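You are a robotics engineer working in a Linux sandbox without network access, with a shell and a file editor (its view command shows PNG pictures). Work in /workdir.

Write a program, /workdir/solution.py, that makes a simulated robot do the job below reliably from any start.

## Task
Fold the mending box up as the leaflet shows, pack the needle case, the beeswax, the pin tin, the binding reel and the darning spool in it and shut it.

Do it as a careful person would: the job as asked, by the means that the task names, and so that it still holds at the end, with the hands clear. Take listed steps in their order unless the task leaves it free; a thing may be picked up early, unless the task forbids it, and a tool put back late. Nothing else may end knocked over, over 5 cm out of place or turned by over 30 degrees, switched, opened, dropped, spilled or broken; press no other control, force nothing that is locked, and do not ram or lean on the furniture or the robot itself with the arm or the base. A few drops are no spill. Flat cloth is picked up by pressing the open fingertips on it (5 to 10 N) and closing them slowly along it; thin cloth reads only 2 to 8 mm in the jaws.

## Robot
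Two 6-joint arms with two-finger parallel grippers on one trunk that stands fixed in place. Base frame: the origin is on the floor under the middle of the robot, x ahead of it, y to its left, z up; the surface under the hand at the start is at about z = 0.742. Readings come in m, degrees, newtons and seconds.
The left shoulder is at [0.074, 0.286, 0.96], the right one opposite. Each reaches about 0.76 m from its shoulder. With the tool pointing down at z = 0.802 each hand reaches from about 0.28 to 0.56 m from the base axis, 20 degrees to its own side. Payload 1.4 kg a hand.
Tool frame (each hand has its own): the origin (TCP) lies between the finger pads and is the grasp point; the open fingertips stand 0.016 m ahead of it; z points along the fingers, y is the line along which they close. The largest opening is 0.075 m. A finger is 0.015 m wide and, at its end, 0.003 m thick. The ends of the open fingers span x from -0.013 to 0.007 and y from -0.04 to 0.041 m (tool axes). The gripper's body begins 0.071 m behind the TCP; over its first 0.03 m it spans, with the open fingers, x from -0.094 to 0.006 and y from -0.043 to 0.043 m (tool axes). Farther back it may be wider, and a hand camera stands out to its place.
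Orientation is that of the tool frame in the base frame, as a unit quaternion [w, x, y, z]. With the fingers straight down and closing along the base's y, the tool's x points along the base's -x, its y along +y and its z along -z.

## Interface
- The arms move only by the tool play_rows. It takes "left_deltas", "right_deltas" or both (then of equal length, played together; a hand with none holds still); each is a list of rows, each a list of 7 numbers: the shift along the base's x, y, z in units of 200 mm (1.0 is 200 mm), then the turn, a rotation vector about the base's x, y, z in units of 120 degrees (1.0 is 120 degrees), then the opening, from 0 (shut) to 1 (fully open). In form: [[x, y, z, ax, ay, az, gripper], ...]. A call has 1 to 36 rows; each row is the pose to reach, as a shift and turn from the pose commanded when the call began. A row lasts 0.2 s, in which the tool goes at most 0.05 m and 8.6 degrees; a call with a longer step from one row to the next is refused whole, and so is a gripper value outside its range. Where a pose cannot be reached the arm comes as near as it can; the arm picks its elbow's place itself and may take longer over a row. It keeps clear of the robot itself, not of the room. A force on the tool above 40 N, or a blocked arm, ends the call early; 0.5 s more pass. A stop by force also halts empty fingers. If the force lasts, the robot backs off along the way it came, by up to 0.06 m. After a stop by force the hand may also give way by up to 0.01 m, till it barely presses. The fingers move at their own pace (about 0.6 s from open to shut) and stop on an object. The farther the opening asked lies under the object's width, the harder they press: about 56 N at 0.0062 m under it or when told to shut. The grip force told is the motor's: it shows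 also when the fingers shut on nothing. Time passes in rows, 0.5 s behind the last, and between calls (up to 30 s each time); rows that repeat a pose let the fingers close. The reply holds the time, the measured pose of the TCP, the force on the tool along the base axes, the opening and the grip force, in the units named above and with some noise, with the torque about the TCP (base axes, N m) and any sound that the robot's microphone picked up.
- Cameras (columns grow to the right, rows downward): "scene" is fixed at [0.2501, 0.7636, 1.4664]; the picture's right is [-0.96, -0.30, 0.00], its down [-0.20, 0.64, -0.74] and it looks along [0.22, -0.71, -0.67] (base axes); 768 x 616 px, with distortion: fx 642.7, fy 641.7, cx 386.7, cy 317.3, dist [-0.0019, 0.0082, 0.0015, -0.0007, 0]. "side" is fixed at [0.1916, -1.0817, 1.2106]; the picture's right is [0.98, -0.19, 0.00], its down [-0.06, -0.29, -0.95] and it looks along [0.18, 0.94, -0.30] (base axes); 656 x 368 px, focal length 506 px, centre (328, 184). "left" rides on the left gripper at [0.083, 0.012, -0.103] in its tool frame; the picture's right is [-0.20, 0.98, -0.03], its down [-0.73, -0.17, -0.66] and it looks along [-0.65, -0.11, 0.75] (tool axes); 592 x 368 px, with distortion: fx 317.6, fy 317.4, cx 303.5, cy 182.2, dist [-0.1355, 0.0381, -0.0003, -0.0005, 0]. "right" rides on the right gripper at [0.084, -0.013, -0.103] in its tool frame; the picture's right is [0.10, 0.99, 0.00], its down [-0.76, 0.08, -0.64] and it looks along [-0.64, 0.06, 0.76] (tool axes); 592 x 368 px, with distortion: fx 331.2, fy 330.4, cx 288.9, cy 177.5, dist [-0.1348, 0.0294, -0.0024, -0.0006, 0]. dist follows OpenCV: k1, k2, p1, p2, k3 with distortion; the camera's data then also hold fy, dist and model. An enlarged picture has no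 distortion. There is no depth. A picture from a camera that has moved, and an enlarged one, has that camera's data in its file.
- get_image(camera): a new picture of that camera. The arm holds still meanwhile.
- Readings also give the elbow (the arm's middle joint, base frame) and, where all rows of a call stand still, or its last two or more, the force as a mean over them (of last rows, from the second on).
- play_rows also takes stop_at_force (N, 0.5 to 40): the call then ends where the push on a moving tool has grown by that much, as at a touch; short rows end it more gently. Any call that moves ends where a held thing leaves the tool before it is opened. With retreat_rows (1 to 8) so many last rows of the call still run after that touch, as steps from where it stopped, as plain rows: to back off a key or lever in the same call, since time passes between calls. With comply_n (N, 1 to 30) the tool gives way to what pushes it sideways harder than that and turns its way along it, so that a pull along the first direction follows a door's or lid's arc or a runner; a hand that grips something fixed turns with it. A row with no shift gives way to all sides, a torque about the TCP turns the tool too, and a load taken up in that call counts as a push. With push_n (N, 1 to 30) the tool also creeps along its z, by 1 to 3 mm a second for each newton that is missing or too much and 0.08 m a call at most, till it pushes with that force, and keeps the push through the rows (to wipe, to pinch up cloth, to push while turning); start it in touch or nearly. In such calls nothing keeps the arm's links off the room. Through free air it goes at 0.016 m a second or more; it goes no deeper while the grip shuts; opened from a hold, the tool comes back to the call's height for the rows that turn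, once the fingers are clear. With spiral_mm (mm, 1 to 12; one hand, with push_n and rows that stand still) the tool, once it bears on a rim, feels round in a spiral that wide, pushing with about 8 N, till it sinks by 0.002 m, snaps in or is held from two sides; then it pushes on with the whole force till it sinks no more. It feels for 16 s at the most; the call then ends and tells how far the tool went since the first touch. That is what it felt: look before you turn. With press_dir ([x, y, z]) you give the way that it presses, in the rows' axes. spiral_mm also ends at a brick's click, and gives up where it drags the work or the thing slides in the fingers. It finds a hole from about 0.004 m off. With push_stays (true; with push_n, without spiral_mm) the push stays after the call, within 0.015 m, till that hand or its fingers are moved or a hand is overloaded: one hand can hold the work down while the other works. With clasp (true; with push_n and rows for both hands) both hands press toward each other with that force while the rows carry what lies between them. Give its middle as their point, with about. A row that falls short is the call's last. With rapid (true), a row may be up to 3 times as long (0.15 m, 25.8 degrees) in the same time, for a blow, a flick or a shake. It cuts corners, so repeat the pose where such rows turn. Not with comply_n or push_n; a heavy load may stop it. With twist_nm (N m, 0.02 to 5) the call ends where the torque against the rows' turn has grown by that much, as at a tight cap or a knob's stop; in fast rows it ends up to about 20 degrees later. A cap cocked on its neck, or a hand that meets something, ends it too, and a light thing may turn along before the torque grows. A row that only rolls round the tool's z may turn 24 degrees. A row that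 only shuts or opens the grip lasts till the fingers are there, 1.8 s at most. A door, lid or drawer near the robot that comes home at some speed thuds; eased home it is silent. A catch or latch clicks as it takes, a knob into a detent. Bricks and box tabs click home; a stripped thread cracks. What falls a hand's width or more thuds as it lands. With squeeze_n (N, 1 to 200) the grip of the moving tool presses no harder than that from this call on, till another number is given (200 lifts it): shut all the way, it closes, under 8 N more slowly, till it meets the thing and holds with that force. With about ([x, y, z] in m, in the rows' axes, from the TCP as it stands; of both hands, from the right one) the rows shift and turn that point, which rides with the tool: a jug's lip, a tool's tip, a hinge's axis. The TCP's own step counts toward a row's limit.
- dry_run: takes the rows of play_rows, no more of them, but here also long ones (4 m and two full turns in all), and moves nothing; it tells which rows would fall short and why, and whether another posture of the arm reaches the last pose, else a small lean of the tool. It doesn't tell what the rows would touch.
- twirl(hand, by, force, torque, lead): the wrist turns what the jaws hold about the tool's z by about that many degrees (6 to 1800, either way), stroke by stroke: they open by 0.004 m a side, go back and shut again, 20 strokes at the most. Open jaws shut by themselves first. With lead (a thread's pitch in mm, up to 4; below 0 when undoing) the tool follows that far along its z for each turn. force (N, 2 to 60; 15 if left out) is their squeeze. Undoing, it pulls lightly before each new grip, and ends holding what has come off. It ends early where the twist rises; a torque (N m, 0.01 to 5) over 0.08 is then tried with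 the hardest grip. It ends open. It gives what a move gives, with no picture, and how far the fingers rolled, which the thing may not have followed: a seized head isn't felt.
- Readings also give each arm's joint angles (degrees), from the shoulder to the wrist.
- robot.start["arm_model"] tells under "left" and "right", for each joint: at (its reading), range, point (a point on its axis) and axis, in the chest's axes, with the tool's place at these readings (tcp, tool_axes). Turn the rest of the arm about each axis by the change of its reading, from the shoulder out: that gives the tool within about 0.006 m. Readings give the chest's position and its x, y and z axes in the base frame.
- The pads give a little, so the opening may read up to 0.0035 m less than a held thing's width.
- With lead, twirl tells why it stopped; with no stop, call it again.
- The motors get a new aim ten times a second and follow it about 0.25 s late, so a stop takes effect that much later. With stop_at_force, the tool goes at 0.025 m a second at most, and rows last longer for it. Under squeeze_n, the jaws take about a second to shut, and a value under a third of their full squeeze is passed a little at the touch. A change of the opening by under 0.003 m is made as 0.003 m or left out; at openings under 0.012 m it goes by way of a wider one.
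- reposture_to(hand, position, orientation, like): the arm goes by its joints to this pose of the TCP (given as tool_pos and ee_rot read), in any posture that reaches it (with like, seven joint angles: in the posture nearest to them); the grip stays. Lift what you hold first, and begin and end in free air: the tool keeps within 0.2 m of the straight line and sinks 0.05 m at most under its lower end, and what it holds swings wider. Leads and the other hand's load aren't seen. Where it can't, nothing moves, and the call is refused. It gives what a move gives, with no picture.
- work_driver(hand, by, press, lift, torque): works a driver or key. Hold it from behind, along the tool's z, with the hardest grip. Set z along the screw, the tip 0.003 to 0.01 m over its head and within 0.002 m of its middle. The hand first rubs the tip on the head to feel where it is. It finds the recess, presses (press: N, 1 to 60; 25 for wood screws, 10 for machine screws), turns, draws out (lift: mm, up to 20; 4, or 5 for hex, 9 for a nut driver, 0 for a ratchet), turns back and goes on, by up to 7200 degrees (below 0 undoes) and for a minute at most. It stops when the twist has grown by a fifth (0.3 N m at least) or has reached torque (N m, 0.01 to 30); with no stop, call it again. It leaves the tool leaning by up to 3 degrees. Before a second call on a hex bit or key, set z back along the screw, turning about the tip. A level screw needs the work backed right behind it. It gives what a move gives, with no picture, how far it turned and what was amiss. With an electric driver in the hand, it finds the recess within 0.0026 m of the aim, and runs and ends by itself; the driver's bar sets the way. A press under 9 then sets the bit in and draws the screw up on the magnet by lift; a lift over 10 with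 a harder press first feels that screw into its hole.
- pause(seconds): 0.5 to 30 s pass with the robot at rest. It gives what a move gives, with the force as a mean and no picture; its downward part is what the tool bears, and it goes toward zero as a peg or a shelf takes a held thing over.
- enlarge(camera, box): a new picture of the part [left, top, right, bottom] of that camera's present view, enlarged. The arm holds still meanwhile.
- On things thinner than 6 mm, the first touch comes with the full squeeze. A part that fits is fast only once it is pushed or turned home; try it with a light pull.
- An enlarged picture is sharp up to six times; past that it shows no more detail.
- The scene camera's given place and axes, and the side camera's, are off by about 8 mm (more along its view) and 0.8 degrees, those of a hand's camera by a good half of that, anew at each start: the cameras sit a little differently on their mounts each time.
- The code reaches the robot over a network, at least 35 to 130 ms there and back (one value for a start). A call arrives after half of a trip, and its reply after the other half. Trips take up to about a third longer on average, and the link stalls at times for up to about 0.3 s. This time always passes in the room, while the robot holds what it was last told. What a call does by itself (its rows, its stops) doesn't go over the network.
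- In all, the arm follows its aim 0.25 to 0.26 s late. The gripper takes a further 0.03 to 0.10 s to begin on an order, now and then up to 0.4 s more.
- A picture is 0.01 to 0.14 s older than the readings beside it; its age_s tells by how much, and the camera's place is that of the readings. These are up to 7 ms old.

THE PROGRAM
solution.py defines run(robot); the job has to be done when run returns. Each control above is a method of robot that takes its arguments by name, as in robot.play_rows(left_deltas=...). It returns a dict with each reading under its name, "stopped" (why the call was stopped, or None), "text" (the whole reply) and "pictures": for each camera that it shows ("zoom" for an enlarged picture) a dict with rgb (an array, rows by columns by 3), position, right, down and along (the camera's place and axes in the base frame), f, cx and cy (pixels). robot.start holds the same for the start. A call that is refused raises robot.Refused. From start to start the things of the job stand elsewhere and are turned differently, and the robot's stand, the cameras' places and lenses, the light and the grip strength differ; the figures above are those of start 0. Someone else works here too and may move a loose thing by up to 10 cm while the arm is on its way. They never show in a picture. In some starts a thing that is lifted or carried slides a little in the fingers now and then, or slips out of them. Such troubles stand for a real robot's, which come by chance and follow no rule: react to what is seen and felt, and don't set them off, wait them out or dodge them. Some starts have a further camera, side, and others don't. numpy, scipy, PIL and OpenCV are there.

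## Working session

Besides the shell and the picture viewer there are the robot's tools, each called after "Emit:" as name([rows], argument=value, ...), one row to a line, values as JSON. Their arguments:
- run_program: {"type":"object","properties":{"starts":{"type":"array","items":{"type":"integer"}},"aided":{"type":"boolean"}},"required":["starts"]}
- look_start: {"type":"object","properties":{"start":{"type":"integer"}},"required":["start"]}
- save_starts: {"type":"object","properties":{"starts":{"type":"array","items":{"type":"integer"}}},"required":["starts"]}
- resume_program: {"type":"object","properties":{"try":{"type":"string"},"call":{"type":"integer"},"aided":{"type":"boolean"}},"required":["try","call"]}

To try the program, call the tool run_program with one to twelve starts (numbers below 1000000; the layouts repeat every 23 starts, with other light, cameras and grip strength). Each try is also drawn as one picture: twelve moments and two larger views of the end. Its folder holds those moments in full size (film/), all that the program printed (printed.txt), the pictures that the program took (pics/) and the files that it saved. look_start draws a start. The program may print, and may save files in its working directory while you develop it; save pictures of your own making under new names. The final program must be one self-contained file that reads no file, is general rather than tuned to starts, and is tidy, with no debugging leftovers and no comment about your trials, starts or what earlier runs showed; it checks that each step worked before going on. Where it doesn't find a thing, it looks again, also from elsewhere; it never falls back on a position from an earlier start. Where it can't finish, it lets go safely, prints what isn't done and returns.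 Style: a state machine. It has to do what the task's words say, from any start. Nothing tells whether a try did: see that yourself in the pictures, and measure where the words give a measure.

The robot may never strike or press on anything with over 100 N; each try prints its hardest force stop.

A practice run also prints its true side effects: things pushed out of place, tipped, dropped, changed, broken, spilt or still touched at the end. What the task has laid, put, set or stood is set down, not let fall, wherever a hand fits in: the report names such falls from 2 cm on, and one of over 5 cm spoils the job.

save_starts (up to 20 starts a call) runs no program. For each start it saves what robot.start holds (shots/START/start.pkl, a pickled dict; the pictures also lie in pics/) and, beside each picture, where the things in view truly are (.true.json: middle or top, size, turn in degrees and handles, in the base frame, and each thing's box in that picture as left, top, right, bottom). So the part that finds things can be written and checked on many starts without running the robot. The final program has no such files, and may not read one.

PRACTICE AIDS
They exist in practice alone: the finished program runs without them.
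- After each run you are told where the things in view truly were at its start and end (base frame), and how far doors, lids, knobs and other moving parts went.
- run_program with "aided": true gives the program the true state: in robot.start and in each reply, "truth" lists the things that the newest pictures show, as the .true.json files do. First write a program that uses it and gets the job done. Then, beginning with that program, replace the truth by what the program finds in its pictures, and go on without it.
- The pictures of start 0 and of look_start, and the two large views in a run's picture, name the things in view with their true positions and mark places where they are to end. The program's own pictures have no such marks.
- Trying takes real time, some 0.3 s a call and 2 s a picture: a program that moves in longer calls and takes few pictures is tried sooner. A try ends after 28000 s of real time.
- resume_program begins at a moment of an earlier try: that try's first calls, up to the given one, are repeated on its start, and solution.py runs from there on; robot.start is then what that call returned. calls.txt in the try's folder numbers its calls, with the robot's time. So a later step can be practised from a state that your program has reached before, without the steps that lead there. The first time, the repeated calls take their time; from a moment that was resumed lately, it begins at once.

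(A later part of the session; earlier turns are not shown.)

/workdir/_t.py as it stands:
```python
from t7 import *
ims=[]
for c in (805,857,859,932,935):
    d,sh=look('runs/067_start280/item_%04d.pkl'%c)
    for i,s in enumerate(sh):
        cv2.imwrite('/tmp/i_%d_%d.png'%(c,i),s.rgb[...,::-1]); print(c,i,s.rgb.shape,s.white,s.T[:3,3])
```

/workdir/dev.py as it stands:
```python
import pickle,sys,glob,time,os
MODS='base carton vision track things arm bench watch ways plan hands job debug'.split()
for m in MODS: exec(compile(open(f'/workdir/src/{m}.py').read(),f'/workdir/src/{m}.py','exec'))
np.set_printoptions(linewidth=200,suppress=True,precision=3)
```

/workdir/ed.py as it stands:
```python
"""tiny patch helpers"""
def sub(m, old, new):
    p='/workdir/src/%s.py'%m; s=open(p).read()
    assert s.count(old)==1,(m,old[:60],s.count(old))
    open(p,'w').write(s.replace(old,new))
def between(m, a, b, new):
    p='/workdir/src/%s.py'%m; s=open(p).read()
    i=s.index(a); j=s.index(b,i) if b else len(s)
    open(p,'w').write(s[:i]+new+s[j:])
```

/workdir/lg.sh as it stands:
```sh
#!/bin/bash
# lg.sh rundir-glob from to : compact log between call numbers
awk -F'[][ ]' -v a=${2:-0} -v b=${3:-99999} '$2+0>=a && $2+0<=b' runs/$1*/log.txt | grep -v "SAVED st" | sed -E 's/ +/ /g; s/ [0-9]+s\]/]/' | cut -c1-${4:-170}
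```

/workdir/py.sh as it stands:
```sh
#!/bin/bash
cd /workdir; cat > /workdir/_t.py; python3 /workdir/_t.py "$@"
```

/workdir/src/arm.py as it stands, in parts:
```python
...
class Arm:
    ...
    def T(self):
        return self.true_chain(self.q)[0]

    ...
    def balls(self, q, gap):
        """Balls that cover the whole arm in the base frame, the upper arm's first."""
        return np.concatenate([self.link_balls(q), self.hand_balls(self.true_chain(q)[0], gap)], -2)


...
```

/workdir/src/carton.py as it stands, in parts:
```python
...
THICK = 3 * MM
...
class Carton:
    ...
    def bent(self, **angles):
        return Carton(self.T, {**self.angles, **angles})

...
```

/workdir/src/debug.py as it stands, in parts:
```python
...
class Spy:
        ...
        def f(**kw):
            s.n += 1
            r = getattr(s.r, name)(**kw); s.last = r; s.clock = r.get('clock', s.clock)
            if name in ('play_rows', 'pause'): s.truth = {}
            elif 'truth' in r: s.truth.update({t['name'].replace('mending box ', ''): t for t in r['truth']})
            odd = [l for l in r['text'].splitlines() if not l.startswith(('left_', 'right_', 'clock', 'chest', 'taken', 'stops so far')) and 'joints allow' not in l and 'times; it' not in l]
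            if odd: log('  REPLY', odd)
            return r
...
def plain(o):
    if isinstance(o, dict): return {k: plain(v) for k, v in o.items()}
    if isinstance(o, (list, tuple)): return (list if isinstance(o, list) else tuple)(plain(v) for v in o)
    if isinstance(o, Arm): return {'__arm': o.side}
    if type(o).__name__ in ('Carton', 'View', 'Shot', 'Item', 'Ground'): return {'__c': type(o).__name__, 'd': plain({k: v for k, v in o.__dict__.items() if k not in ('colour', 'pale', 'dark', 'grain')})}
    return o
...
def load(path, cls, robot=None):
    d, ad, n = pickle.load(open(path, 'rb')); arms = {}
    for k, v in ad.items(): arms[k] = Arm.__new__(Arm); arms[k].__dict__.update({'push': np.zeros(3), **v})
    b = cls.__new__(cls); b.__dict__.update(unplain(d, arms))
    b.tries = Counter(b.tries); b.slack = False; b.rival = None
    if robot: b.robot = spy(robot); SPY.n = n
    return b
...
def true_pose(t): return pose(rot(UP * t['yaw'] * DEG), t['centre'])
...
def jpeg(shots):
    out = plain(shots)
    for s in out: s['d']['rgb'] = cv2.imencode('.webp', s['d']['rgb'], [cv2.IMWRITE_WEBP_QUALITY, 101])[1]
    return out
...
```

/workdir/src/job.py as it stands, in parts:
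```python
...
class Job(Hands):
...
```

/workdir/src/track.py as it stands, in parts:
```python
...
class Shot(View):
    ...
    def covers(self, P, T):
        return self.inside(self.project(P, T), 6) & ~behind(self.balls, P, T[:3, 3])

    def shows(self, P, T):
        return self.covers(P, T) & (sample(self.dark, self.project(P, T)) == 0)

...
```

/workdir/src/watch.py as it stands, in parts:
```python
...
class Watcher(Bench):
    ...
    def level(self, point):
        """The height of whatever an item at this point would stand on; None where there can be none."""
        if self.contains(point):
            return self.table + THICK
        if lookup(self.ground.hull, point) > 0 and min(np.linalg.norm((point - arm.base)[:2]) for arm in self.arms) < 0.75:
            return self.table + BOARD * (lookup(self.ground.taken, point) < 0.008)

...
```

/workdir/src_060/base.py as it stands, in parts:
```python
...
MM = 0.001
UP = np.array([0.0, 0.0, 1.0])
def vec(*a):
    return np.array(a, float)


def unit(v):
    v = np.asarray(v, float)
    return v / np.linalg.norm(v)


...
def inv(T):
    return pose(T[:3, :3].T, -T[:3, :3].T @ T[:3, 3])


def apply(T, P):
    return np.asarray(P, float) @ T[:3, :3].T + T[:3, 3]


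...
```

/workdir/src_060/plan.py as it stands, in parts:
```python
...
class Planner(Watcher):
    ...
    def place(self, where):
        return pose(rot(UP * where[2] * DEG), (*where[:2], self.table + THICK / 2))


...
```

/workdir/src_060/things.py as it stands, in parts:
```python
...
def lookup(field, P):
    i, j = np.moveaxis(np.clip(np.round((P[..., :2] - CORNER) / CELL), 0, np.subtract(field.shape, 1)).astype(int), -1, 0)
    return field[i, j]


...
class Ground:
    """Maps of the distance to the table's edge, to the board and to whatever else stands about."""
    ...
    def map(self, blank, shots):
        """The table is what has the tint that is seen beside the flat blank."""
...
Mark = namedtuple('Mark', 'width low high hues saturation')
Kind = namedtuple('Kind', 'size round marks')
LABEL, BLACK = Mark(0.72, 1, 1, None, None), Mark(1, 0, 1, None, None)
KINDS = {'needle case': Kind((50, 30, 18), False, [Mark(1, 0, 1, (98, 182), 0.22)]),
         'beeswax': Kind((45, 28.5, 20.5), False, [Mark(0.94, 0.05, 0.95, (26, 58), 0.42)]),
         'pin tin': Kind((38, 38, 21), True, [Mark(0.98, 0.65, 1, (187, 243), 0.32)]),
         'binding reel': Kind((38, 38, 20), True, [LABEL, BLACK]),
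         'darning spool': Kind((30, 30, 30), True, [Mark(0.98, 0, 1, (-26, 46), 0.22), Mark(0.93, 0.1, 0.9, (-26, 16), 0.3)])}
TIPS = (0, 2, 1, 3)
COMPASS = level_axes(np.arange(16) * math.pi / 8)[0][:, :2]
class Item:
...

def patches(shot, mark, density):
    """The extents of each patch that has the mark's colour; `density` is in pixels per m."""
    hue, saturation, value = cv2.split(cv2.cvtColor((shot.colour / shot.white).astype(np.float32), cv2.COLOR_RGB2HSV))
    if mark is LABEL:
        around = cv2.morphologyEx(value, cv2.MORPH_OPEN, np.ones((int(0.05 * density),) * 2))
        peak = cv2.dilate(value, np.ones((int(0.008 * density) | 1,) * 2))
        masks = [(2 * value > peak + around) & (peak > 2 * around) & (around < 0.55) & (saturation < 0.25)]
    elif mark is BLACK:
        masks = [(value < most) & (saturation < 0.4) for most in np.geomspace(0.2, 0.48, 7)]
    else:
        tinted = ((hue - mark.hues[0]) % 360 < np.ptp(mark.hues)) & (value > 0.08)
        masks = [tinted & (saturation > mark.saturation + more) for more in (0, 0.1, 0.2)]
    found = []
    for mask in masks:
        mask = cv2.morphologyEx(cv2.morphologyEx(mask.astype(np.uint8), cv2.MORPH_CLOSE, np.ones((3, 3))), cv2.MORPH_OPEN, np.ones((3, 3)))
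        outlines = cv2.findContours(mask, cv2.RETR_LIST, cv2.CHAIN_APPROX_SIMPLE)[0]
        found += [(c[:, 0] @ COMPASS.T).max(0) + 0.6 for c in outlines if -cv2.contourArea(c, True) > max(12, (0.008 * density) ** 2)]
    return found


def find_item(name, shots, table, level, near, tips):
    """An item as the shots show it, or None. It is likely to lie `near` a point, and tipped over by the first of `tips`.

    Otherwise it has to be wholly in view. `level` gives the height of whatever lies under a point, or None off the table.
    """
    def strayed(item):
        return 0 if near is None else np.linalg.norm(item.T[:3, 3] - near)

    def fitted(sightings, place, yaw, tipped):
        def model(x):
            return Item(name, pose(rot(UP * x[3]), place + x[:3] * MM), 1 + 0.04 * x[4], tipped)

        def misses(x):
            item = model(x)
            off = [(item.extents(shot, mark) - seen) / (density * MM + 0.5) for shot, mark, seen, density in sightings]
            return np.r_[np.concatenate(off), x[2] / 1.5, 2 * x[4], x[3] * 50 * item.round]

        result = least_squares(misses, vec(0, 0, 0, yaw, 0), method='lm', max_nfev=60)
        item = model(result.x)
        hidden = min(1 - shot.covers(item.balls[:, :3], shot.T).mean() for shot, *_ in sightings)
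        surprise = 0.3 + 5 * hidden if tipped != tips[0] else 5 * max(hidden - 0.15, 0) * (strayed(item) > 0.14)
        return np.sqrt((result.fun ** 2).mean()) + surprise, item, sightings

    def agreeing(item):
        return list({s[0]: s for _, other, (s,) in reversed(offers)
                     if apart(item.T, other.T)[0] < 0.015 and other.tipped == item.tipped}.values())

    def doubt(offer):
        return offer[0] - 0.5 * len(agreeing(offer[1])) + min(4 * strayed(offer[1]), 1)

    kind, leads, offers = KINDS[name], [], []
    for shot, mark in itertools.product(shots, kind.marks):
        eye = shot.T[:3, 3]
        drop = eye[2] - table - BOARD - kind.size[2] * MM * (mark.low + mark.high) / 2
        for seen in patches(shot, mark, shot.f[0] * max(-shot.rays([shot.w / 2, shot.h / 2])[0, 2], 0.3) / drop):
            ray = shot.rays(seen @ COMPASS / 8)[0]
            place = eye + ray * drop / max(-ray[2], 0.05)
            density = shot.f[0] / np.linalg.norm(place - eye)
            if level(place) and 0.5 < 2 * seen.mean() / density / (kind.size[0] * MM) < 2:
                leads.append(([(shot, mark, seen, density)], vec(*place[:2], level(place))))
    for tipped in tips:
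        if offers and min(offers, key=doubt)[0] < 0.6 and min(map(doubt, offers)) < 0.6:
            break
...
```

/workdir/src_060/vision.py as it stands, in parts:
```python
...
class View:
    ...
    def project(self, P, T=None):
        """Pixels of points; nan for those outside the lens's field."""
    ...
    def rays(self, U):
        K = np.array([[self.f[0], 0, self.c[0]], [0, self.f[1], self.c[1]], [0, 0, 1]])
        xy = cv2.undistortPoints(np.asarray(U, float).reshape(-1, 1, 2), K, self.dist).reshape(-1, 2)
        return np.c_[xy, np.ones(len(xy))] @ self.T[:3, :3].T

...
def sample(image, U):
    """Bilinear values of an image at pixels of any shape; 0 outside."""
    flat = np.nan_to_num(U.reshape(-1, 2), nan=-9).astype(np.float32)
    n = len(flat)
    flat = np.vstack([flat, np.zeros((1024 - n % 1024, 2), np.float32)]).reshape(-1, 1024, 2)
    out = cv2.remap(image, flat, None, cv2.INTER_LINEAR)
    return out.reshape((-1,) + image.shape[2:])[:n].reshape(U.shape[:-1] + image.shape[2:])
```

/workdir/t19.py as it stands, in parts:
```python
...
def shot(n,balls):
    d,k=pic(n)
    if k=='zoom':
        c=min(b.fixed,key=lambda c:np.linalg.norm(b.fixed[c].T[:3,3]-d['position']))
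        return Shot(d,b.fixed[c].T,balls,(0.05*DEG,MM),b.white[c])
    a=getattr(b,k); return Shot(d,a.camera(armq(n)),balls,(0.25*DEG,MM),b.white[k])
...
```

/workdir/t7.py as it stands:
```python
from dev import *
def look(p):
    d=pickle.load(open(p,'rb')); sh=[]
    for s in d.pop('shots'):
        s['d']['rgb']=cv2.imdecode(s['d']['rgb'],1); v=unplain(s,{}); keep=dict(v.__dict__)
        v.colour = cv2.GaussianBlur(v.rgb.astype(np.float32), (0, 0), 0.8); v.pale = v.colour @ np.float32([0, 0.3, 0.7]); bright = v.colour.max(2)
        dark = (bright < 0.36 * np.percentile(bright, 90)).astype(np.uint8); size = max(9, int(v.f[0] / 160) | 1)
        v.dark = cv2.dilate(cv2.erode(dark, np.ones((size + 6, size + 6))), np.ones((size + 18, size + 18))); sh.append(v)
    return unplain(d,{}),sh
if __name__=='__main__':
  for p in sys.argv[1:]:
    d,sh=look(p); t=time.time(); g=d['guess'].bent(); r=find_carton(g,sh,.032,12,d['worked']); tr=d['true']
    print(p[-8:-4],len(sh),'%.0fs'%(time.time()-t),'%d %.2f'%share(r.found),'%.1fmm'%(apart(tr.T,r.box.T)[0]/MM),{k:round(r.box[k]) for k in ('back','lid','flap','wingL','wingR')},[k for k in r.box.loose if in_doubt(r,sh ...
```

View /tmp/m.png

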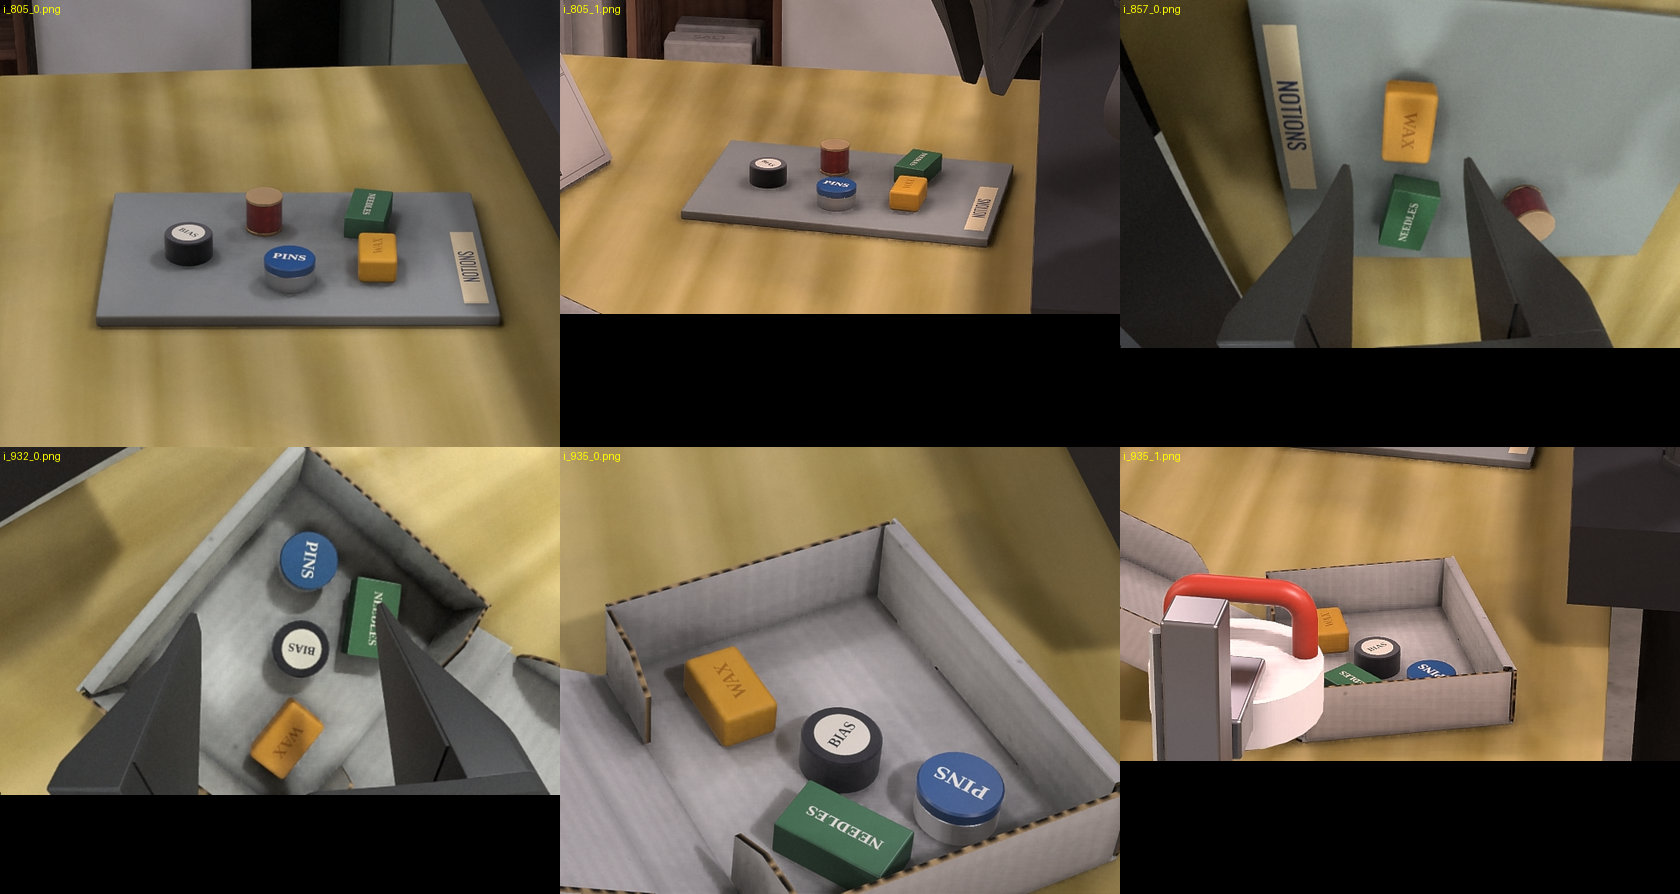

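```bash
cd /workdir; export OMP_NUM_THREADS=1; ./lg.sh 067_start280 0 80 200; ./py.sh <<'EOF'
from t7 import *
import dev
j=load('runs/067_start280/ck_pack_items.pkl',Job)
for n,i in j.items.items(): print(n,i.T[:3,3],i.tipped,j.level(i.T[:3,3]),j.table,lookup(j.ground.hull,i.T[:3,3]),lookup(j.ground.taken,i.T[:3,3]))
d,sh=look('runs/067_start280/item_0805.pkl')
p=apply(j.off,d['true']['centre']); print(p,j.level(p),lookup(j.ground.hull,p),lookup(j.ground.taken,p))
im=cv2.imread('runs/067_start280/ground.png'); g=j.ground
a=np.dstack([(g.hull>0)*120,(g.taken<0)*200,0*g.hull]).astype(np.uint8)[::-1,::-1]
cv2.imwrite('/tmp/m.png',cv2.resize(np.hstack([im,a]),None,fx=2.5,fy=2.5))
EOF
```

```text
[3] blank scene 467 1.0
[5] register scene 464 0.99
[7] register side 408 0.87
[32] cal left 11 [0.62 0.75 0.77 0.63 0.74 0.59 0.84 0.33 0.47 0.42 0.47] [-0.42 0.62 0.16 1.56 -0.48 0.29 0.19 -0.62] [ 3.44 -5.19 -0.75] [-0.16 -0.08 -0.04] [-1.76 -1.1 -2.37]
[62] cal right 11 [0.92 1.41 0.62 0.96 0.96 0.76 1.01 0.99 1.02 1.05 0.48] [ 0.11 2.1 0.3 1.61 0.11 -1.01 -0.29 -1.94] [ 5.29 -6.12 1.24] [ 0.18 -0.09 -0.04] [-1.62 -0.08 -5.88]
[75] items 5
[75] SAVED raise_side
[78] == ear_lift left ear=rearR flip=-1 misses=0 0.94
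beeswax [ 0.28  -0.031  0.743] 0 0.7426816153360826 0.7336816153360826 0.15 -0.06
pin tin [ 0.345 -0.018  0.743] 0 0.7426816153360826 0.7336816153360826 0.215 -0.05024937810560445
darning spool [ 0.28  -0.026  0.74 ] 0 0.7426816153360826 0.7336816153360826 0.15 -0.06
needle case [ 0.276 -0.105  0.742] 0 0.7426816153360826 0.7336816153360826 0.14221462653327893 -0.05
binding reel [ 0.414 -0.064  0.742] 0 0.7426816153360826 0.7336816153360826 0.28500000000000003 -0.065
[ 0.354 -0.098  0.757] 0.7426816153360826 0.2220360331117452 -0.06020797289396148
```

View /tmp/m.png

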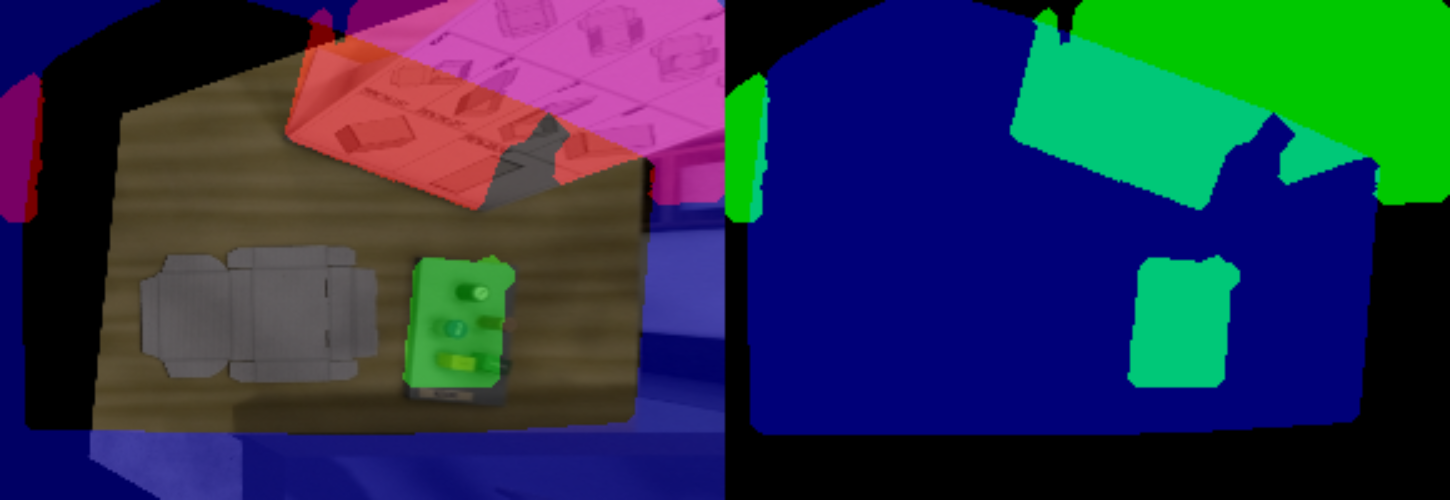

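```bash
cd /workdir; export OMP_NUM_THREADS=1; ls runs/*/ground.pkl | wc -l; ls runs/*/item_*.pkl | wc -l; timeout 560 ./py.sh <<'EOF'
from t7 import *
import dev
rows=[]
for p in sorted(glob.glob('runs/*/ground.pkl')):
    try: d,sh=look(p)
    except Exception as e: print(p,'ERR',e); continue
    tr=d['truth']
    if 'mending box' not in tr: continue
    off=d['box'].T@inv(true_pose(tr['mending box']))
    for k,s in enumerate(sh):
        if s.white is None: continue
        hsv=cv2.cvtColor((s.colour/s.white).astype(np.float32),cv2.COLOR_RGB2HSV)
        for name,h in (('beeswax',.0102),('darning spool',.015)):
            if name not in tr: continue
            c=apply(off,tr[name]['centre']); top=c+UP*h
            P=top+np.c_[COMPASS*0.006,np.zeros(16)]
            if not s.shows(P,s.T).all(): continue
            U=np.round(s.project(P)).astype(int); v=np.median(hsv[U[:,1],U[:,0]],0)
            rows.append((p,k,name+' top',*v))
            to=s.T[:3,3]-c; el=to[2]/np.linalg.norm(to)
            if name!='beeswax' and el<.9:
                P=c+0.0135*unit(to*(1,1,0))+UP*np.linspace(-.005,.003,5)[:,None]
                if s.shows(P,s.T).all():
                    U=np.round(s.project(P)).astype(int); v=hsv[U[:,1],U[:,0]].copy(); v[:,0]=(v[:,0]+180)%360-180
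                    rows.append((p,k,name+' side',*np.median(v,0)))
pickle.dump(rows,open('/tmp/rows.pkl','wb'))
for n in ('beeswax top','darning spool top','darning spool side'):
    A=np.array([r[3:] for r in rows if r[2]==n]); print(n,len(A)); print(np.percentile(A,[1,5,25,50,75,95,99],axis=0).T)
EOF
```

```text
63
143
beeswax top 331
[[35.53  37.477 40.98  43.531 46.07  50.246 58.565]
 [ 0.386  0.514  0.598  0.655  0.726  0.787  0.834]
 [ 0.636  0.788  0.898  1.002  1.106  1.22   1.309]]
darning spool top 281
[[26.341 27.421 31.699 34.795 37.548 43.915 48.928]
 [ 0.238  0.273  0.331  0.363  0.395  0.454  0.5  ]
 [ 0.716  0.754  0.892  0.996  1.104  1.232  1.335]]
darning spool side 199
[[-11.046  -8.951  -3.362   2.837   8.439  14.193  22.806]
 [  0.341   0.432   0.585   0.658   0.718   0.833   0.893]
 [  0.237   0.257   0.327   0.389   0.454   0.533   0.684]]
```

```bash
cd /workdir; export OMP_NUM_THREADS=1; cat > t20.py <<'EOF'
"""per shot: fit of the true item and of the best false offer (true place barred)"""
from t7 import *
import dev
def cases():
    for p in sorted(glob.glob('runs/*/ground.pkl')):
        d,sh=look(p); tr=d['truth']
        if 'mending box' not in tr: continue
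        off=d['box'].T@inv(true_pose(tr['mending box']))
        j=Job.__new__(Job); j.box=d['box'].bent(); j.table=j.box.T[2,3]-THICK/2; j.ground=Ground(j.box,sh[:-1]); j.arms=[type('A',(),dict(base=vec(.074,y,.96))) for y in (.286,-.286)]
        true={n:apply(off,tr[n]['centre']) for n in KINDS if n in tr}
        for k in range(len(sh)-5,len(sh)-1):
            yield p[5:-11],k,j,sh[k],true
if __name__=='__main__':
    out=[]; names=sys.argv[2:] or list(KINDS)
    for run,k,j,s,true in cases():
        if not s.shows(np.array(list(true.values())),s.T).any(): continue
        for n in names:
            if n not in true: continue
            res=[]
            for want in (True,False):
                lev=lambda p:j.level(p) if (np.linalg.norm((p-true[n])[:2])<.025)==want else None
                it=find_item(n,[s],j.table,lev,None,[0]+list(TIPS))
                res.append(it and (float(it.note.split('/')[1].split()[0]),it.tipped,min(true,key=lambda m:np.linalg.norm((true[m]-it.T[:3,3])[:2])),round(min(np.linalg.norm((true[m]-it.T[:3,3])[:2]) for m in true)/MM)))
            out.append((run,k,n,bool(s.shows(true[n][None],s.T)[0]),*res))
    pickle.dump(out,open('/tmp/%s.pkl'%sys.argv[1],'wb'))
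    for n in names:
        R=[r for r in out if r[2]==n]; V=[r for r in R if r[3]]
        print(n,'shown',len(V),'found',sum(bool(r[4]) for r in V),'fit',np.percentile([r[4][0] for r in V if r[4]],[25,50,75,90,97]),'err',np.percentile([r[4][3] for r in V if r[4]],[50,90,97,100]))
        F=[r for r in R if r[5]]; print('   false',len(F),'of',len(R),sorted((r[5],r[0],r[1]) for r in F)[:12])
EOF
timeout 570 python3 t20.py a 'darning spool' beeswax
```

```text
(no output)
```

```bash
cd /workdir; export OMP_NUM_THREADS=1; timeout 560 ./py.sh <<'EOF'
from t20 import *
os.makedirs('/tmp/ic',exist_ok=True); t=time.time()
for run,k,j,s,true in cases():
    if s.shows(np.array(list(true.values())),s.T).any():
        pickle.dump(dict(plain(dict(box=j.box,table=j.table,true=true,hull=j.ground.hull.astype('f2'),taken=j.ground.taken.astype('f2'))),shots=jpeg([s])),open('/tmp/ic/%s_%d.pkl'%(run,k),'wb'))
print(time.time()-t,len(os.listdir('/tmp/ic')))
EOF
```

```text
138.2407455444336 116
```

```bash
cd /workdir; export OMP_NUM_THREADS=1; cat src/vision.py; grep -n "def covers" -A8 src/track.py; grep -n "def shows" -A12 src/track.py; ./py.sh <<'EOF'
from t7 import *
import dev
j=load('runs/067_start280/ck_pack_items.pkl',Job)
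d,sh=look('runs/067_start280/item_0805.pkl')
p=apply(j.off,d['true']['centre'])
for shots in ([sh[0]],[sh[1]]):
  for want in (True,False):
    t=time.time(); it=find_item('darning spool',shots,j.table,lambda q:j.level(q) if (np.linalg.norm((p-q)[:2])<.025)==want else None,None,[0]); print(want,it and (it.note,it.T[:3,3]-p),time.time()-t)
d,sh=look('runs/067_start280/ground.pkl')
for k,s in enumerate(sh):
  r=[]
  for want in (True,False):
    it=find_item('darning spool',[s],j.table,lambda q:j.level(q) if (np.linalg.norm((p-q)[:2])<.025)==want else None,None,[0]); r.append(it and (it.note,it.T[:2,3]-p[:2]))
  if any(r): print(k,r)
EOF
```

```text
# ---------------------------------------------------------------------------------------------
# Pictures, and fitting the carton's model to the edges in them
# ---------------------------------------------------------------------------------------------


class View:
    """A picture with its lens and the camera's pose (x right, y down, z along)."""

    def __init__(self, pic):
        self.rgb = np.asarray(pic['rgb'])
        self.h, self.w = self.rgb.shape[:2]
        axes = np.column_stack([pic['right'], pic['down'], pic['along']])
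        self.T = pose(Rot.from_matrix(axes).as_matrix(), pic['position'])
        self.f = vec(pic['f'], pic.get('fy', pic['f']))
        self.c = vec(pic['cx'], pic['cy']) - 0.5
        self.dist = np.array(pic.get('dist', np.zeros(5)), float)

    def project(self, P, T=None):
        """Pixels of points; nan for those outside the lens's field."""
        T = self.T if T is None else T
        Q = (np.asarray(P, float) - T[:3, 3]) @ T[:3, :3]
        z = np.where(Q[..., 2] > 0.01, Q[..., 2], np.nan)
        x, y = Q[..., 0] / z, Q[..., 1] / z
        k1, k2, p1, p2, k3 = self.dist
        r = x * x + y * y
        g = np.where(r < 2.5, 1 + r * (k1 + r * (k2 + r * k3)), np.nan)
        u = x * g + 2 * p1 * x * y + p2 * (r + 2 * x * x)
        v = y * g + p1 * (r + 2 * y * y) + 2 * p2 * x * y
        return np.stack([u, v], -1) * self.f + self.c

    def rays(self, U):
        K = np.array([[self.f[0], 0, self.c[0]], [0, self.f[1], self.c[1]], [0, 0, 1]])
        xy = cv2.undistortPoints(np.asarray(U, float).reshape(-1, 1, 2), K, self.dist).reshape(-1, 2)
        return np.c_[xy, np.ones(len(xy))] @ self.T[:3, :3].T

    def inside(self, U, margin=3):
        return (U[..., 0] > margin) & (U[..., 0] < self.w - 1 - margin) & (U[..., 1] > margin) & (U[..., 1] < self.h - 1 - margin)


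def sample(image, U):
    """Bilinear values of an image at pixels of any shape; 0 outside."""
    flat = np.nan_to_num(U.reshape(-1, 2), nan=-9).astype(np.float32)
    n = len(flat)
    flat = np.vstack([flat, np.zeros((1024 - n % 1024, 2), np.float32)]).reshape(-1, 1024, 2)
    out = cv2.remap(image, flat, None, cv2.INTER_LINEAR)
    return out.reshape((-1,) + image.shape[2:])[:n].reshape(U.shape[:-1] + image.shape[2:])
27:    def covers(self, P, T):
28-        return self.inside(self.project(P, T), 6) & ~behind(self.balls, P, T[:3, 3])
29-
30-    def shows(self, P, T):
31-        return self.covers(P, T) & (sample(self.dark, self.project(P, T)) == 0)
32-
33-    def card_colour(self, blank):
34-        P = apply(blank.T, np.vstack([np.mgrid[-80:81:10, -150:281:10, 1:2].reshape(3, -1).T * MM, EDGE_AT - 6 * MM * EDGE_OUT]))
35-        return np.percentile(sample(self.colour, self.project(P[self.shows(P, self.T)])), 60, axis=0)
30:    def shows(self, P, T):
31-        return self.covers(P, T) & (sample(self.dark, self.project(P, T)) == 0)
32-
33-    def card_colour(self, blank):
34-        P = apply(blank.T, np.vstack([np.mgrid[-80:81:10, -150:281:10, 1:2].reshape(3, -1).T * MM, EDGE_AT - 6 * MM * EDGE_OUT]))
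35-        return np.percentile(sample(self.colour, self.project(P[self.shows(P, self.T)])), 60, axis=0)
36-
37-    def edges(self, box, T, masked=True):
38-        """The edges in sight: panel numbers, flat points, pixels, outward normals, and whether it must get darker outward."""
39-        eye, R = T[:3, 3], box.stack[EDGE_OF, :3, :3]
40-        toward = np.einsum('nij,ni->nj', R, eye - box.outline())
41-        toward /= np.linalg.norm(toward, axis=1, keepdims=True)
42-        facing = np.sign(((eye - box.stack[:, :3, 3]) * box.stack[:, :3, 2]).sum(1))
True ('1/0.3 t0', array([ 0.   , -0.005, -0.015])) 0.05857658386230469
False ('1/0.6 t0', array([-0.073,  0.076, -0.015])) 0.1672825813293457
True ('1/0.4 t0', array([ 0.001, -0.004, -0.015])) 0.04148530960083008
False ('1/1.5 t0', array([-0.075,  0.08 , -0.015])) 0.09437704086303711
0 [('1/1.0 t0', array([-0.004, -0.017])), None]
1 [None, ('1/1.0 t0', array([-0.018,  0.18 ]))]
2 [None, ('1/0.6 t0', array([-0.068,  0.074]))]
7 [None, ('1/0.8 t0', array([0.039, 0.182]))]
8 [None, ('1/0.5 t0', array([0.036, 0.183]))]
15 [None, ('1/0.7 t0', array([-0.073,  0.073]))]
18 [None, ('1/0.8 t0', array([-0.078,  0.074]))]
19 [None, ('1/1.2 t0', array([ 0.132, -0.031]))]
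20 [None, ('1/1.3 t0', array([-0.017,  0.672]))]
21 [None, ('1/1.3 t0', array([-0.142,  0.112]))]
22 [None, ('1/0.9 t0', array([-0.018,  0.179]))]
24 [('1/0.4 t0', array([-0.001,  0.001])), ('1/0.7 t0', array([0.116, 0.216]))]
25 [('1/0.4 t0', array([-0.   , -0.006])), ('1/0.4 t0', array([-0.073,  0.075]))]
```

```bash
cd /workdir; export OMP_NUM_THREADS=1; cat > t20.py <<'EOF'
"""per shot: fit of the true item and of the best false offer (true place barred); cases cached in /tmp/ic"""
from t7 import *
import dev
def cases():
    for p in sorted(glob.glob('/tmp/ic/*.pkl')):
        d,(s,)=look(p)
        j=Job.__new__(Job); j.box=d['box'].bent(); j.table=d['table']; j.ground=Ground(); j.ground.hull=d['hull']; j.ground.taken=d['taken']; j.arms=[type('A',(),dict(base=vec(.074,y,.96))) for y in (.286,-.286)]
        yield p[8:-4],j,s,d['true']
if __name__=='__main__':
    out=[]; names=sys.argv[3:] or list(KINDS); tips=eval(sys.argv[2])
    for run,j,s,true in cases():
        for n in names:
            if n not in true: continue
            res=[]
            for want in (True,False):
                def lev(p):
                    far=np.linalg.norm((p-true[n])[:2])
                    return j.level(p) if (far<.025)==want and far<.3 else None
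                it=find_item(n,[s],j.table,lev,true[n],tips)
                res.append(it and (float(it.note.split('/')[1].split()[0]),it.tipped,min(true,key=lambda m:np.linalg.norm((true[m]-it.T[:3,3])[:2]))[:6],round(min(np.linalg.norm((true[m]-it.T[:3,3])[:2]) for m in true)/MM)))
            out.append((run,0,n,bool(s.covers(true[n]+.025*np.c_[COMPASS,np.zeros(16)],s.T).all()),*res))
    pickle.dump(out,open('/tmp/%s.pkl'%sys.argv[1],'wb'))
    for n in names:
        R=[r for r in out if r[2]==n]; V=[r for r in R if r[3]]
        print(n,'shown',len(V),'found',sum(bool(r[4]) for r in V),'fit',np.percentile([r[4][0] for r in V if r[4]],[25,50,75,90,97]),'err',np.percentile([r[4][3] for r in V if r[4]],[50,90,97,100]),'missed',[r[0] for r in V if not r[4]])
        F=[r for r in R if r[5]]; print('   false',len(F),'of',len(R),sorted((r[5],r[0]) for r in F)[:10],flush=True)
EOF
time timeout 570 python3 t20.py a '[0]'
```

```text
needle case shown 65 found 50 fit [0.6   0.7   0.8   1.    1.253] err [2.   5.   7.53 8.  ] missed ['044_start113_23', '052_start207_23', '052_start208_24', '052_start209_23', '052_start212_23', '056_start218_23', '056_start221_24', '057_start232_23', '059_start232_23', '059_start244_24', '059_start251_23', '059_start252_23', '067_start276_24', '067_start278_23', '067_start279_23']
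   false 0 of 116 []
beeswax shown 63 found 57 fit [0.3   0.4   0.5   0.74  1.032] err [2.  3.4 4.  8. ] missed ['044_start113_24', '056_start221_23', '057_start237_23', '057_start246_23', '059_start246_22', '061_start272_24']
   false 4 of 116 [((1.0, 0, 'beeswa', 102), '052_start214_22'), ((1.1, 0, 'beeswa', 122), '057_start234_21'), ((1.1, 0, 'bindin', 65), '057_start233_24'), ((1.2, 0, 'beeswa', 104), '052_start215_24')]
pin tin shown 72 found 58 fit [0.2   0.3   0.4   0.5   0.829] err [2. 4. 5. 6.] missed ['052_start215_23', '056_start218_24', '056_start219_24', '057_start236_24', '057_start239_22', '057_start246_23', '059_start236_24', '059_start240_23', '059_start241_24', '059_start242_24', '059_start246_22', '067_start282_24', '067_start286_24', '067_start287_24']
   false 0 of 116 []
binding reel shown 64 found 61 fit [0.2 0.3 0.4 0.5 0.5] err [2.  4.  4.2 5. ] missed ['052_start215_23', '057_start228_21', '057_start234_21']
   false 10 of 116 [((0.9, 0, 'darnin', 47), '059_start241_23'), ((1.0, 0, 'bindin', 27), '057_start250_23'), ((1.0, 0, 'bindin', 30), '067_start286_24'), ((1.0, 0, 'darnin', 4), '057_start228_23'), ((1.0, 0, 'darnin', 58), '057_start234_21'), ((1.1, 0, 'bindin', 100), '056_start223_21'), ((1.1, 0, 'pin ti', 8), '057_start236_24'), ((1.2, 0, 'pin ti', 9), '059_start236_24'), ((1.3, 0, 'bindin', 35), '056_start225_23'), ((1.3, 0, 'darnin', 24), '067_start281_23')]
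darning spool shown 66 found 64 fit [0.3   0.4   0.5   0.7   1.222] err [2. 3. 4. 6.] missed ['044_start113_24', '057_start246_23']
   false 8 of 116 [((0.5, 0, 'beeswa', 8), '056_start222_24'), ((0.8, 0, 'beeswa', 14), '052_start214_23'), ((0.9, 0, 'beeswa', 6), '056_start218_21'), ((0.9, 0, 'beeswa', 108), '056_start223_21'), ((0.9, 0, 'bindin', 81), '059_start241_24'), ((0.9, 0, 'darnin', 75), '067_start278_24'), ((1.0, 0, 'beeswa', 12), '057_start239_23'), ((1.0, 0, 'beeswa', 76), '057_start246_23')]
real	1m20.766s
user	1m20.758s
sys	0m1.257s
```

```bash
cd /workdir; export OMP_NUM_THREADS=1; grep -n "patches\|Kind(" src/*.py mock.py dry.py | head -20; ./py.sh <<'EOF'
from ed import *
sub('things','''Kind = namedtuple('Kind', 'size round marks')''','''Kind = namedtuple('Kind', 'size round marks proof', defaults=[0])  # proof: the least share of the item that has its last mark's colour''')
sub('things','[LABEL, BLACK]),','[LABEL, BLACK], 0.4),')
sub('things','(-26, 16), 0.3)])}','(-26, 16), 0.3)], 0.05)}')
between('things','def patches(','def find_item(','''def coloured(shot, mark, density):
    """Masks of what has the mark's colour, by stricter and laxer measures; `density` is in pixels per m."""
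    hue, saturation, value = cv2.split(cv2.cvtColor((shot.colour / shot.white).astype(np.float32), cv2.COLOR_RGB2HSV))
    if mark is LABEL:
        around = cv2.morphologyEx(value, cv2.MORPH_OPEN, np.ones((int(0.05 * density),) * 2))
        peak = cv2.dilate(value, np.ones((int(0.008 * density) | 1,) * 2))
        return [(2 * value > peak + around) & (peak > 2 * around) & (around < 0.55) & (saturation < 0.25)]
    if mark is BLACK:
        return [(value < most) & (saturation < 0.4) for most in np.geomspace(0.2, 0.48, 7)]
    tinted = ((hue - mark.hues[0]) % 360 < np.ptp(mark.hues)) & (value > 0.08)
    return [tinted & (saturation > mark.saturation + more) for more in (0, 0.1, 0.2)]


def patches(masks, density):
    """The extents of each patch in the masks."""
    found = []
    for mask in masks:
        mask = cv2.morphologyEx(cv2.morphologyEx(mask.astype(np.uint8), cv2.MORPH_CLOSE, np.ones((3, 3))), cv2.MORPH_OPEN, np.ones((3, 3)))
        outlines = cv2.findContours(mask, cv2.RETR_LIST, cv2.CHAIN_APPROX_SIMPLE)[0]
        found += [(c[:, 0] @ COMPASS.T).max(0) + 0.6 for c in outlines if -cv2.contourArea(c, True) > max(12, (0.008 * density) ** 2)]
    return found


''')
sub('things','''        return np.sqrt((result.fun ** 2).mean()) + surprise, item, sightings''',
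'''        proof = max(sample(proofs[shot], shot.project(item.balls[:, :3])).mean() for shot, *_ in sightings)
        item.proof = proof  #D
        return np.sqrt((result.fun ** 2).mean()) + surprise + 9 * (proof < kind.proof), item, sightings''')
sub('things','''        return offer[0] - 0.5 * len(agreeing(offer[1])) + min(4 * strayed(offer[1]), 1)''',
'''        return offer[0] - 0.5 * min(len(agreeing(offer[1])), 2) + np.interp(strayed(offer[1]), (0, 0.1, 0.25), (0, 0.6, 0.9))''')
sub('things','kind, leads, offers = KINDS[name], [], []','kind, proofs, leads, offers = KINDS[name], {}, [], []')
sub('things','''        for seen in patches(shot, mark, shot.f[0] * max(-shot.rays([shot.w / 2, shot.h / 2])[0, 2], 0.3) / drop):''',
'''        usual = shot.f[0] * max(-shot.rays([shot.w / 2, shot.h / 2])[0, 2], 0.3) / drop
        masks = coloured(shot, mark, usual)
        proofs[shot] = np.any(masks, 0).astype(np.float32)
        for seen in patches(masks, usual):''')
EOF
sed -i 's/,it.tipped,min(true/,it.tipped,round(float(it.proof),2),min(true/; s/r\[4\]\[3\]/r[4][4]/; s/,.missed.,/,"proof",np.percentile([r[4][2] for r in V if r[4]],[0,3,10,50]),"missed",/' t20.py; time timeout 570 python3 t20.py b '[0]'
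```

```text
src/things.py:76:KINDS = {'needle case': Kind((50, 30, 18), False, [Mark(1, 0, 1, (98, 182), 0.22)]),
src/things.py:77:         'beeswax': Kind((45, 28.5, 20.5), False, [Mark(0.94, 0.05, 0.95, (26, 58), 0.42)]),
src/things.py:78:         'pin tin': Kind((38, 38, 21), True, [Mark(0.98, 0.65, 1, (187, 243), 0.32)]),
src/things.py:79:         'binding reel': Kind((38, 38, 20), True, [LABEL, BLACK]),
src/things.py:80:         'darning spool': Kind((30, 30, 30), True, [Mark(0.98, 0, 1, (-26, 46), 0.22), Mark(0.93, 0.1, 0.9, (-26, 16), 0.3)])}
src/things.py:117:def patches(shot, mark, density):
src/things.py:171:        for seen in patches(shot, mark, shot.f[0] * max(-shot.rays([shot.w / 2, shot.h / 2])[0, 2], 0.3) / drop):
needle case shown 65 found 50 fit [0.6   0.7   0.8   1.    1.253] err [2.   5.   7.53 8.  ] proof [0.89  0.899 0.95  0.995] missed ['044_start113_23', '052_start207_23', '052_start208_24', '052_start209_23', '052_start212_23', '056_start218_23', '056_start221_24', '057_start232_23', '059_start232_23', '059_start244_24', '059_start251_23', '059_start252_23', '067_start276_24', '067_start278_23', '067_start279_23']
   false 0 of 116 []
beeswax shown 63 found 57 fit [0.3   0.4   0.5   0.74  1.032] err [2.  3.4 4.  8. ] proof [1. 1. 1. 1.] missed ['044_start113_24', '056_start221_23', '057_start237_23', '057_start246_23', '059_start246_22', '061_start272_24']
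   false 1 of 116 [((1.0, 0, 0.43, 'beeswa', 102), '052_start214_22')]
pin tin shown 72 found 58 fit [0.2   0.3   0.4   0.5   0.829] err [2. 4. 5. 6.] proof [0.62  0.73  0.78  0.965] missed ['052_start215_23', '056_start218_24', '056_start219_24', '057_start236_24', '057_start239_22', '057_start246_23', '059_start236_24', '059_start240_23', '059_start241_24', '059_start242_24', '059_start246_22', '067_start282_24', '067_start286_24', '067_start287_24']
   false 0 of 116 []
binding reel shown 64 found 61 fit [0.2 0.3 0.4 0.5 0.5] err [2.  4.  4.2 5. ] proof [0.48  0.536 0.56  0.63 ] missed ['052_start215_23', '057_start228_21', '057_start234_21']
   false 4 of 116 [((0.9, 0, 0.86, 'darnin', 47), '059_start241_23'), ((1.0, 0, 0.62, 'bindin', 30), '067_start286_24'), ((1.0, 0, 0.83, 'darnin', 58), '057_start234_21'), ((1.3, 0, 0.65, 'bindin', 35), '056_start225_23')]
darning spool shown 66 found 36 fit [0.3  0.4  0.6  0.75 1.18] err [2.  3.5 4.  4. ] proof [0.05 0.06 0.07 0.13] missed ['044_start113_24', '044_start95_24', '052_start209_24', '052_start211_24', '052_start213_24', '052_start214_23', '056_start217_24', '056_start220_24', '056_start222_24', '056_start226_24', '056_start227_22', '057_start229_23', '057_start229_24', '057_start233_24', '057_start236_24', '057_start237_24', '057_start246_23', '057_start250_23', '059_start236_24', '059_start240_23', '059_start251_23', '059_start251_24', '061_start256_24', '067_start277_24', '067_start278_24', '067_start279_24', '067_start280_24', '067_start282_24', '067_start286_23', '067_start286_24']
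   false 1 of 116 [((0.9, 0, 0.12, 'bindin', 81), '059_start241_24')]
real	1m18.886s
user	1m18.586s
sys	0m1.456s
```

```bash
cd /workdir; export OMP_NUM_THREADS=1; ./py.sh <<'EOF'
from t20 import *
out=pickle.load(open('/tmp/b.pkl','rb')); want={}
for r in out:
    if r[3] and not r[4] and r[2] in ('needle case','pin tin','beeswax','binding reel'): want.setdefault(r[0],[]).append(r[2])
tiles=[]
for run,j,s,true in cases():
    for n in want.get(run,[]):
        u=s.project(true[n]); t=cv2.getRectSubPix(s.rgb,(90,90),tuple(map(float,u))); t=cv2.resize(t,(180,180))[...,::-1].copy()
        cv2.putText(t,run[9:]+' '+n[:3]+' %.0f'%((j.level(true[n]) or 0)*1000-j.table*1000),(2,12),0,.4,(0,255,255)); tiles.append(t)
while len(tiles)%8: tiles.append(0*tiles[0])
cv2.imwrite('/tmp/m.png',np.vstack([np.hstack(tiles[i:i+8]) for i in range(0,len(tiles),8)]))
EOF
```

```text
(no output)
```

View /tmp/m.png

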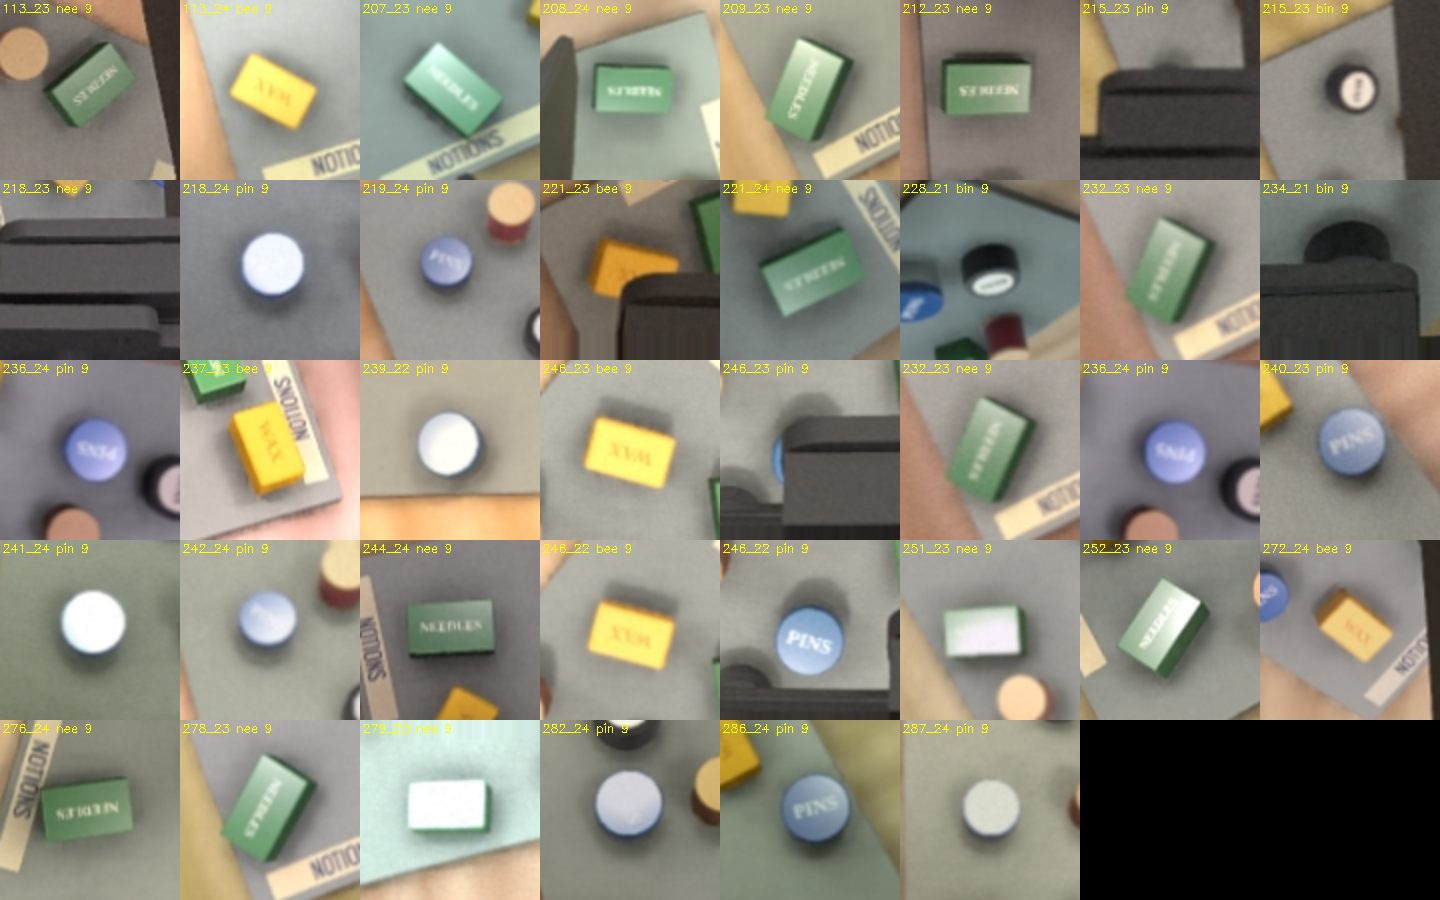

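```bash
cd /workdir; export OMP_NUM_THREADS=1; ./py.sh <<'EOF'
from ed import *
sub('things','''        proof = max(sample(proofs[shot], shot.project(item.balls[:, :3])).mean() for shot, *_ in sightings)
        item.proof = proof  #D
        return np.sqrt((result.fun ** 2).mean()) + surprise + 9 * (proof < kind.proof), item, sightings''',
'''        item.proof = max(sample(proofs[shot], shot.project(item.balls[:, :3])).mean() for shot, *_ in sightings)  #D
        surprise += 9 * (not any(proven(item, shot) for shot, *_ in sightings))
        return np.sqrt((result.fun ** 2).mean()) + surprise, item, sightings''')
sub('things','''    def fitted(sightings, place, yaw, tipped):''','''    def proven(item, shot):
        """From straight above the sides do not show; such a view may only confirm a known place."""
        confirms = strayed(item) < 0.015 and unit(shot.T[:3, 3] - item.T[:3, 3])[2] > 0.93
        return confirms or sample(proofs[shot], shot.project(item.balls[:, :3])).mean() >= kind.proof

    def fitted(sightings, place, yaw, tipped):''')
EOF
time timeout 570 python3 t20.py c '[0,0,2,1,3]' 'darning spool' 'binding reel'
```

```text
darning spool shown 66 found 52 fit [0.375 0.45  0.8   1.3   9.494] err [2.  3.9 4.  7. ] proof [0.   0.   0.   0.09] missed ['044_start113_24', '052_start213_24', '052_start214_23', '056_start217_24', '057_start229_23', '057_start236_24', '057_start237_24', '057_start246_23', '059_start236_24', '059_start240_23', '059_start251_23', '067_start282_24', '067_start286_23', '067_start286_24']
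   false 1 of 116 [((0.9, 0, 0.12, 'bindin', 81), '059_start241_24')]
binding reel shown 64 found 62 fit [0.2   0.35  0.4   0.5   0.517] err [ 2.  4.  5. 10.] proof [0.48  0.537 0.56  0.625] missed ['057_start228_21', '057_start234_21']
   false 4 of 116 [((0.9, 0, 0.86, 'darnin', 47), '059_start241_23'), ((1.0, 0, 0.62, 'bindin', 30), '067_start286_24'), ((1.0, 0, 0.83, 'darnin', 58), '057_start234_21'), ((1.3, 0, 0.65, 'bindin', 35), '056_start225_23')]
real	9m16.191s
user	9m13.454s
sys	0m1.087s
```

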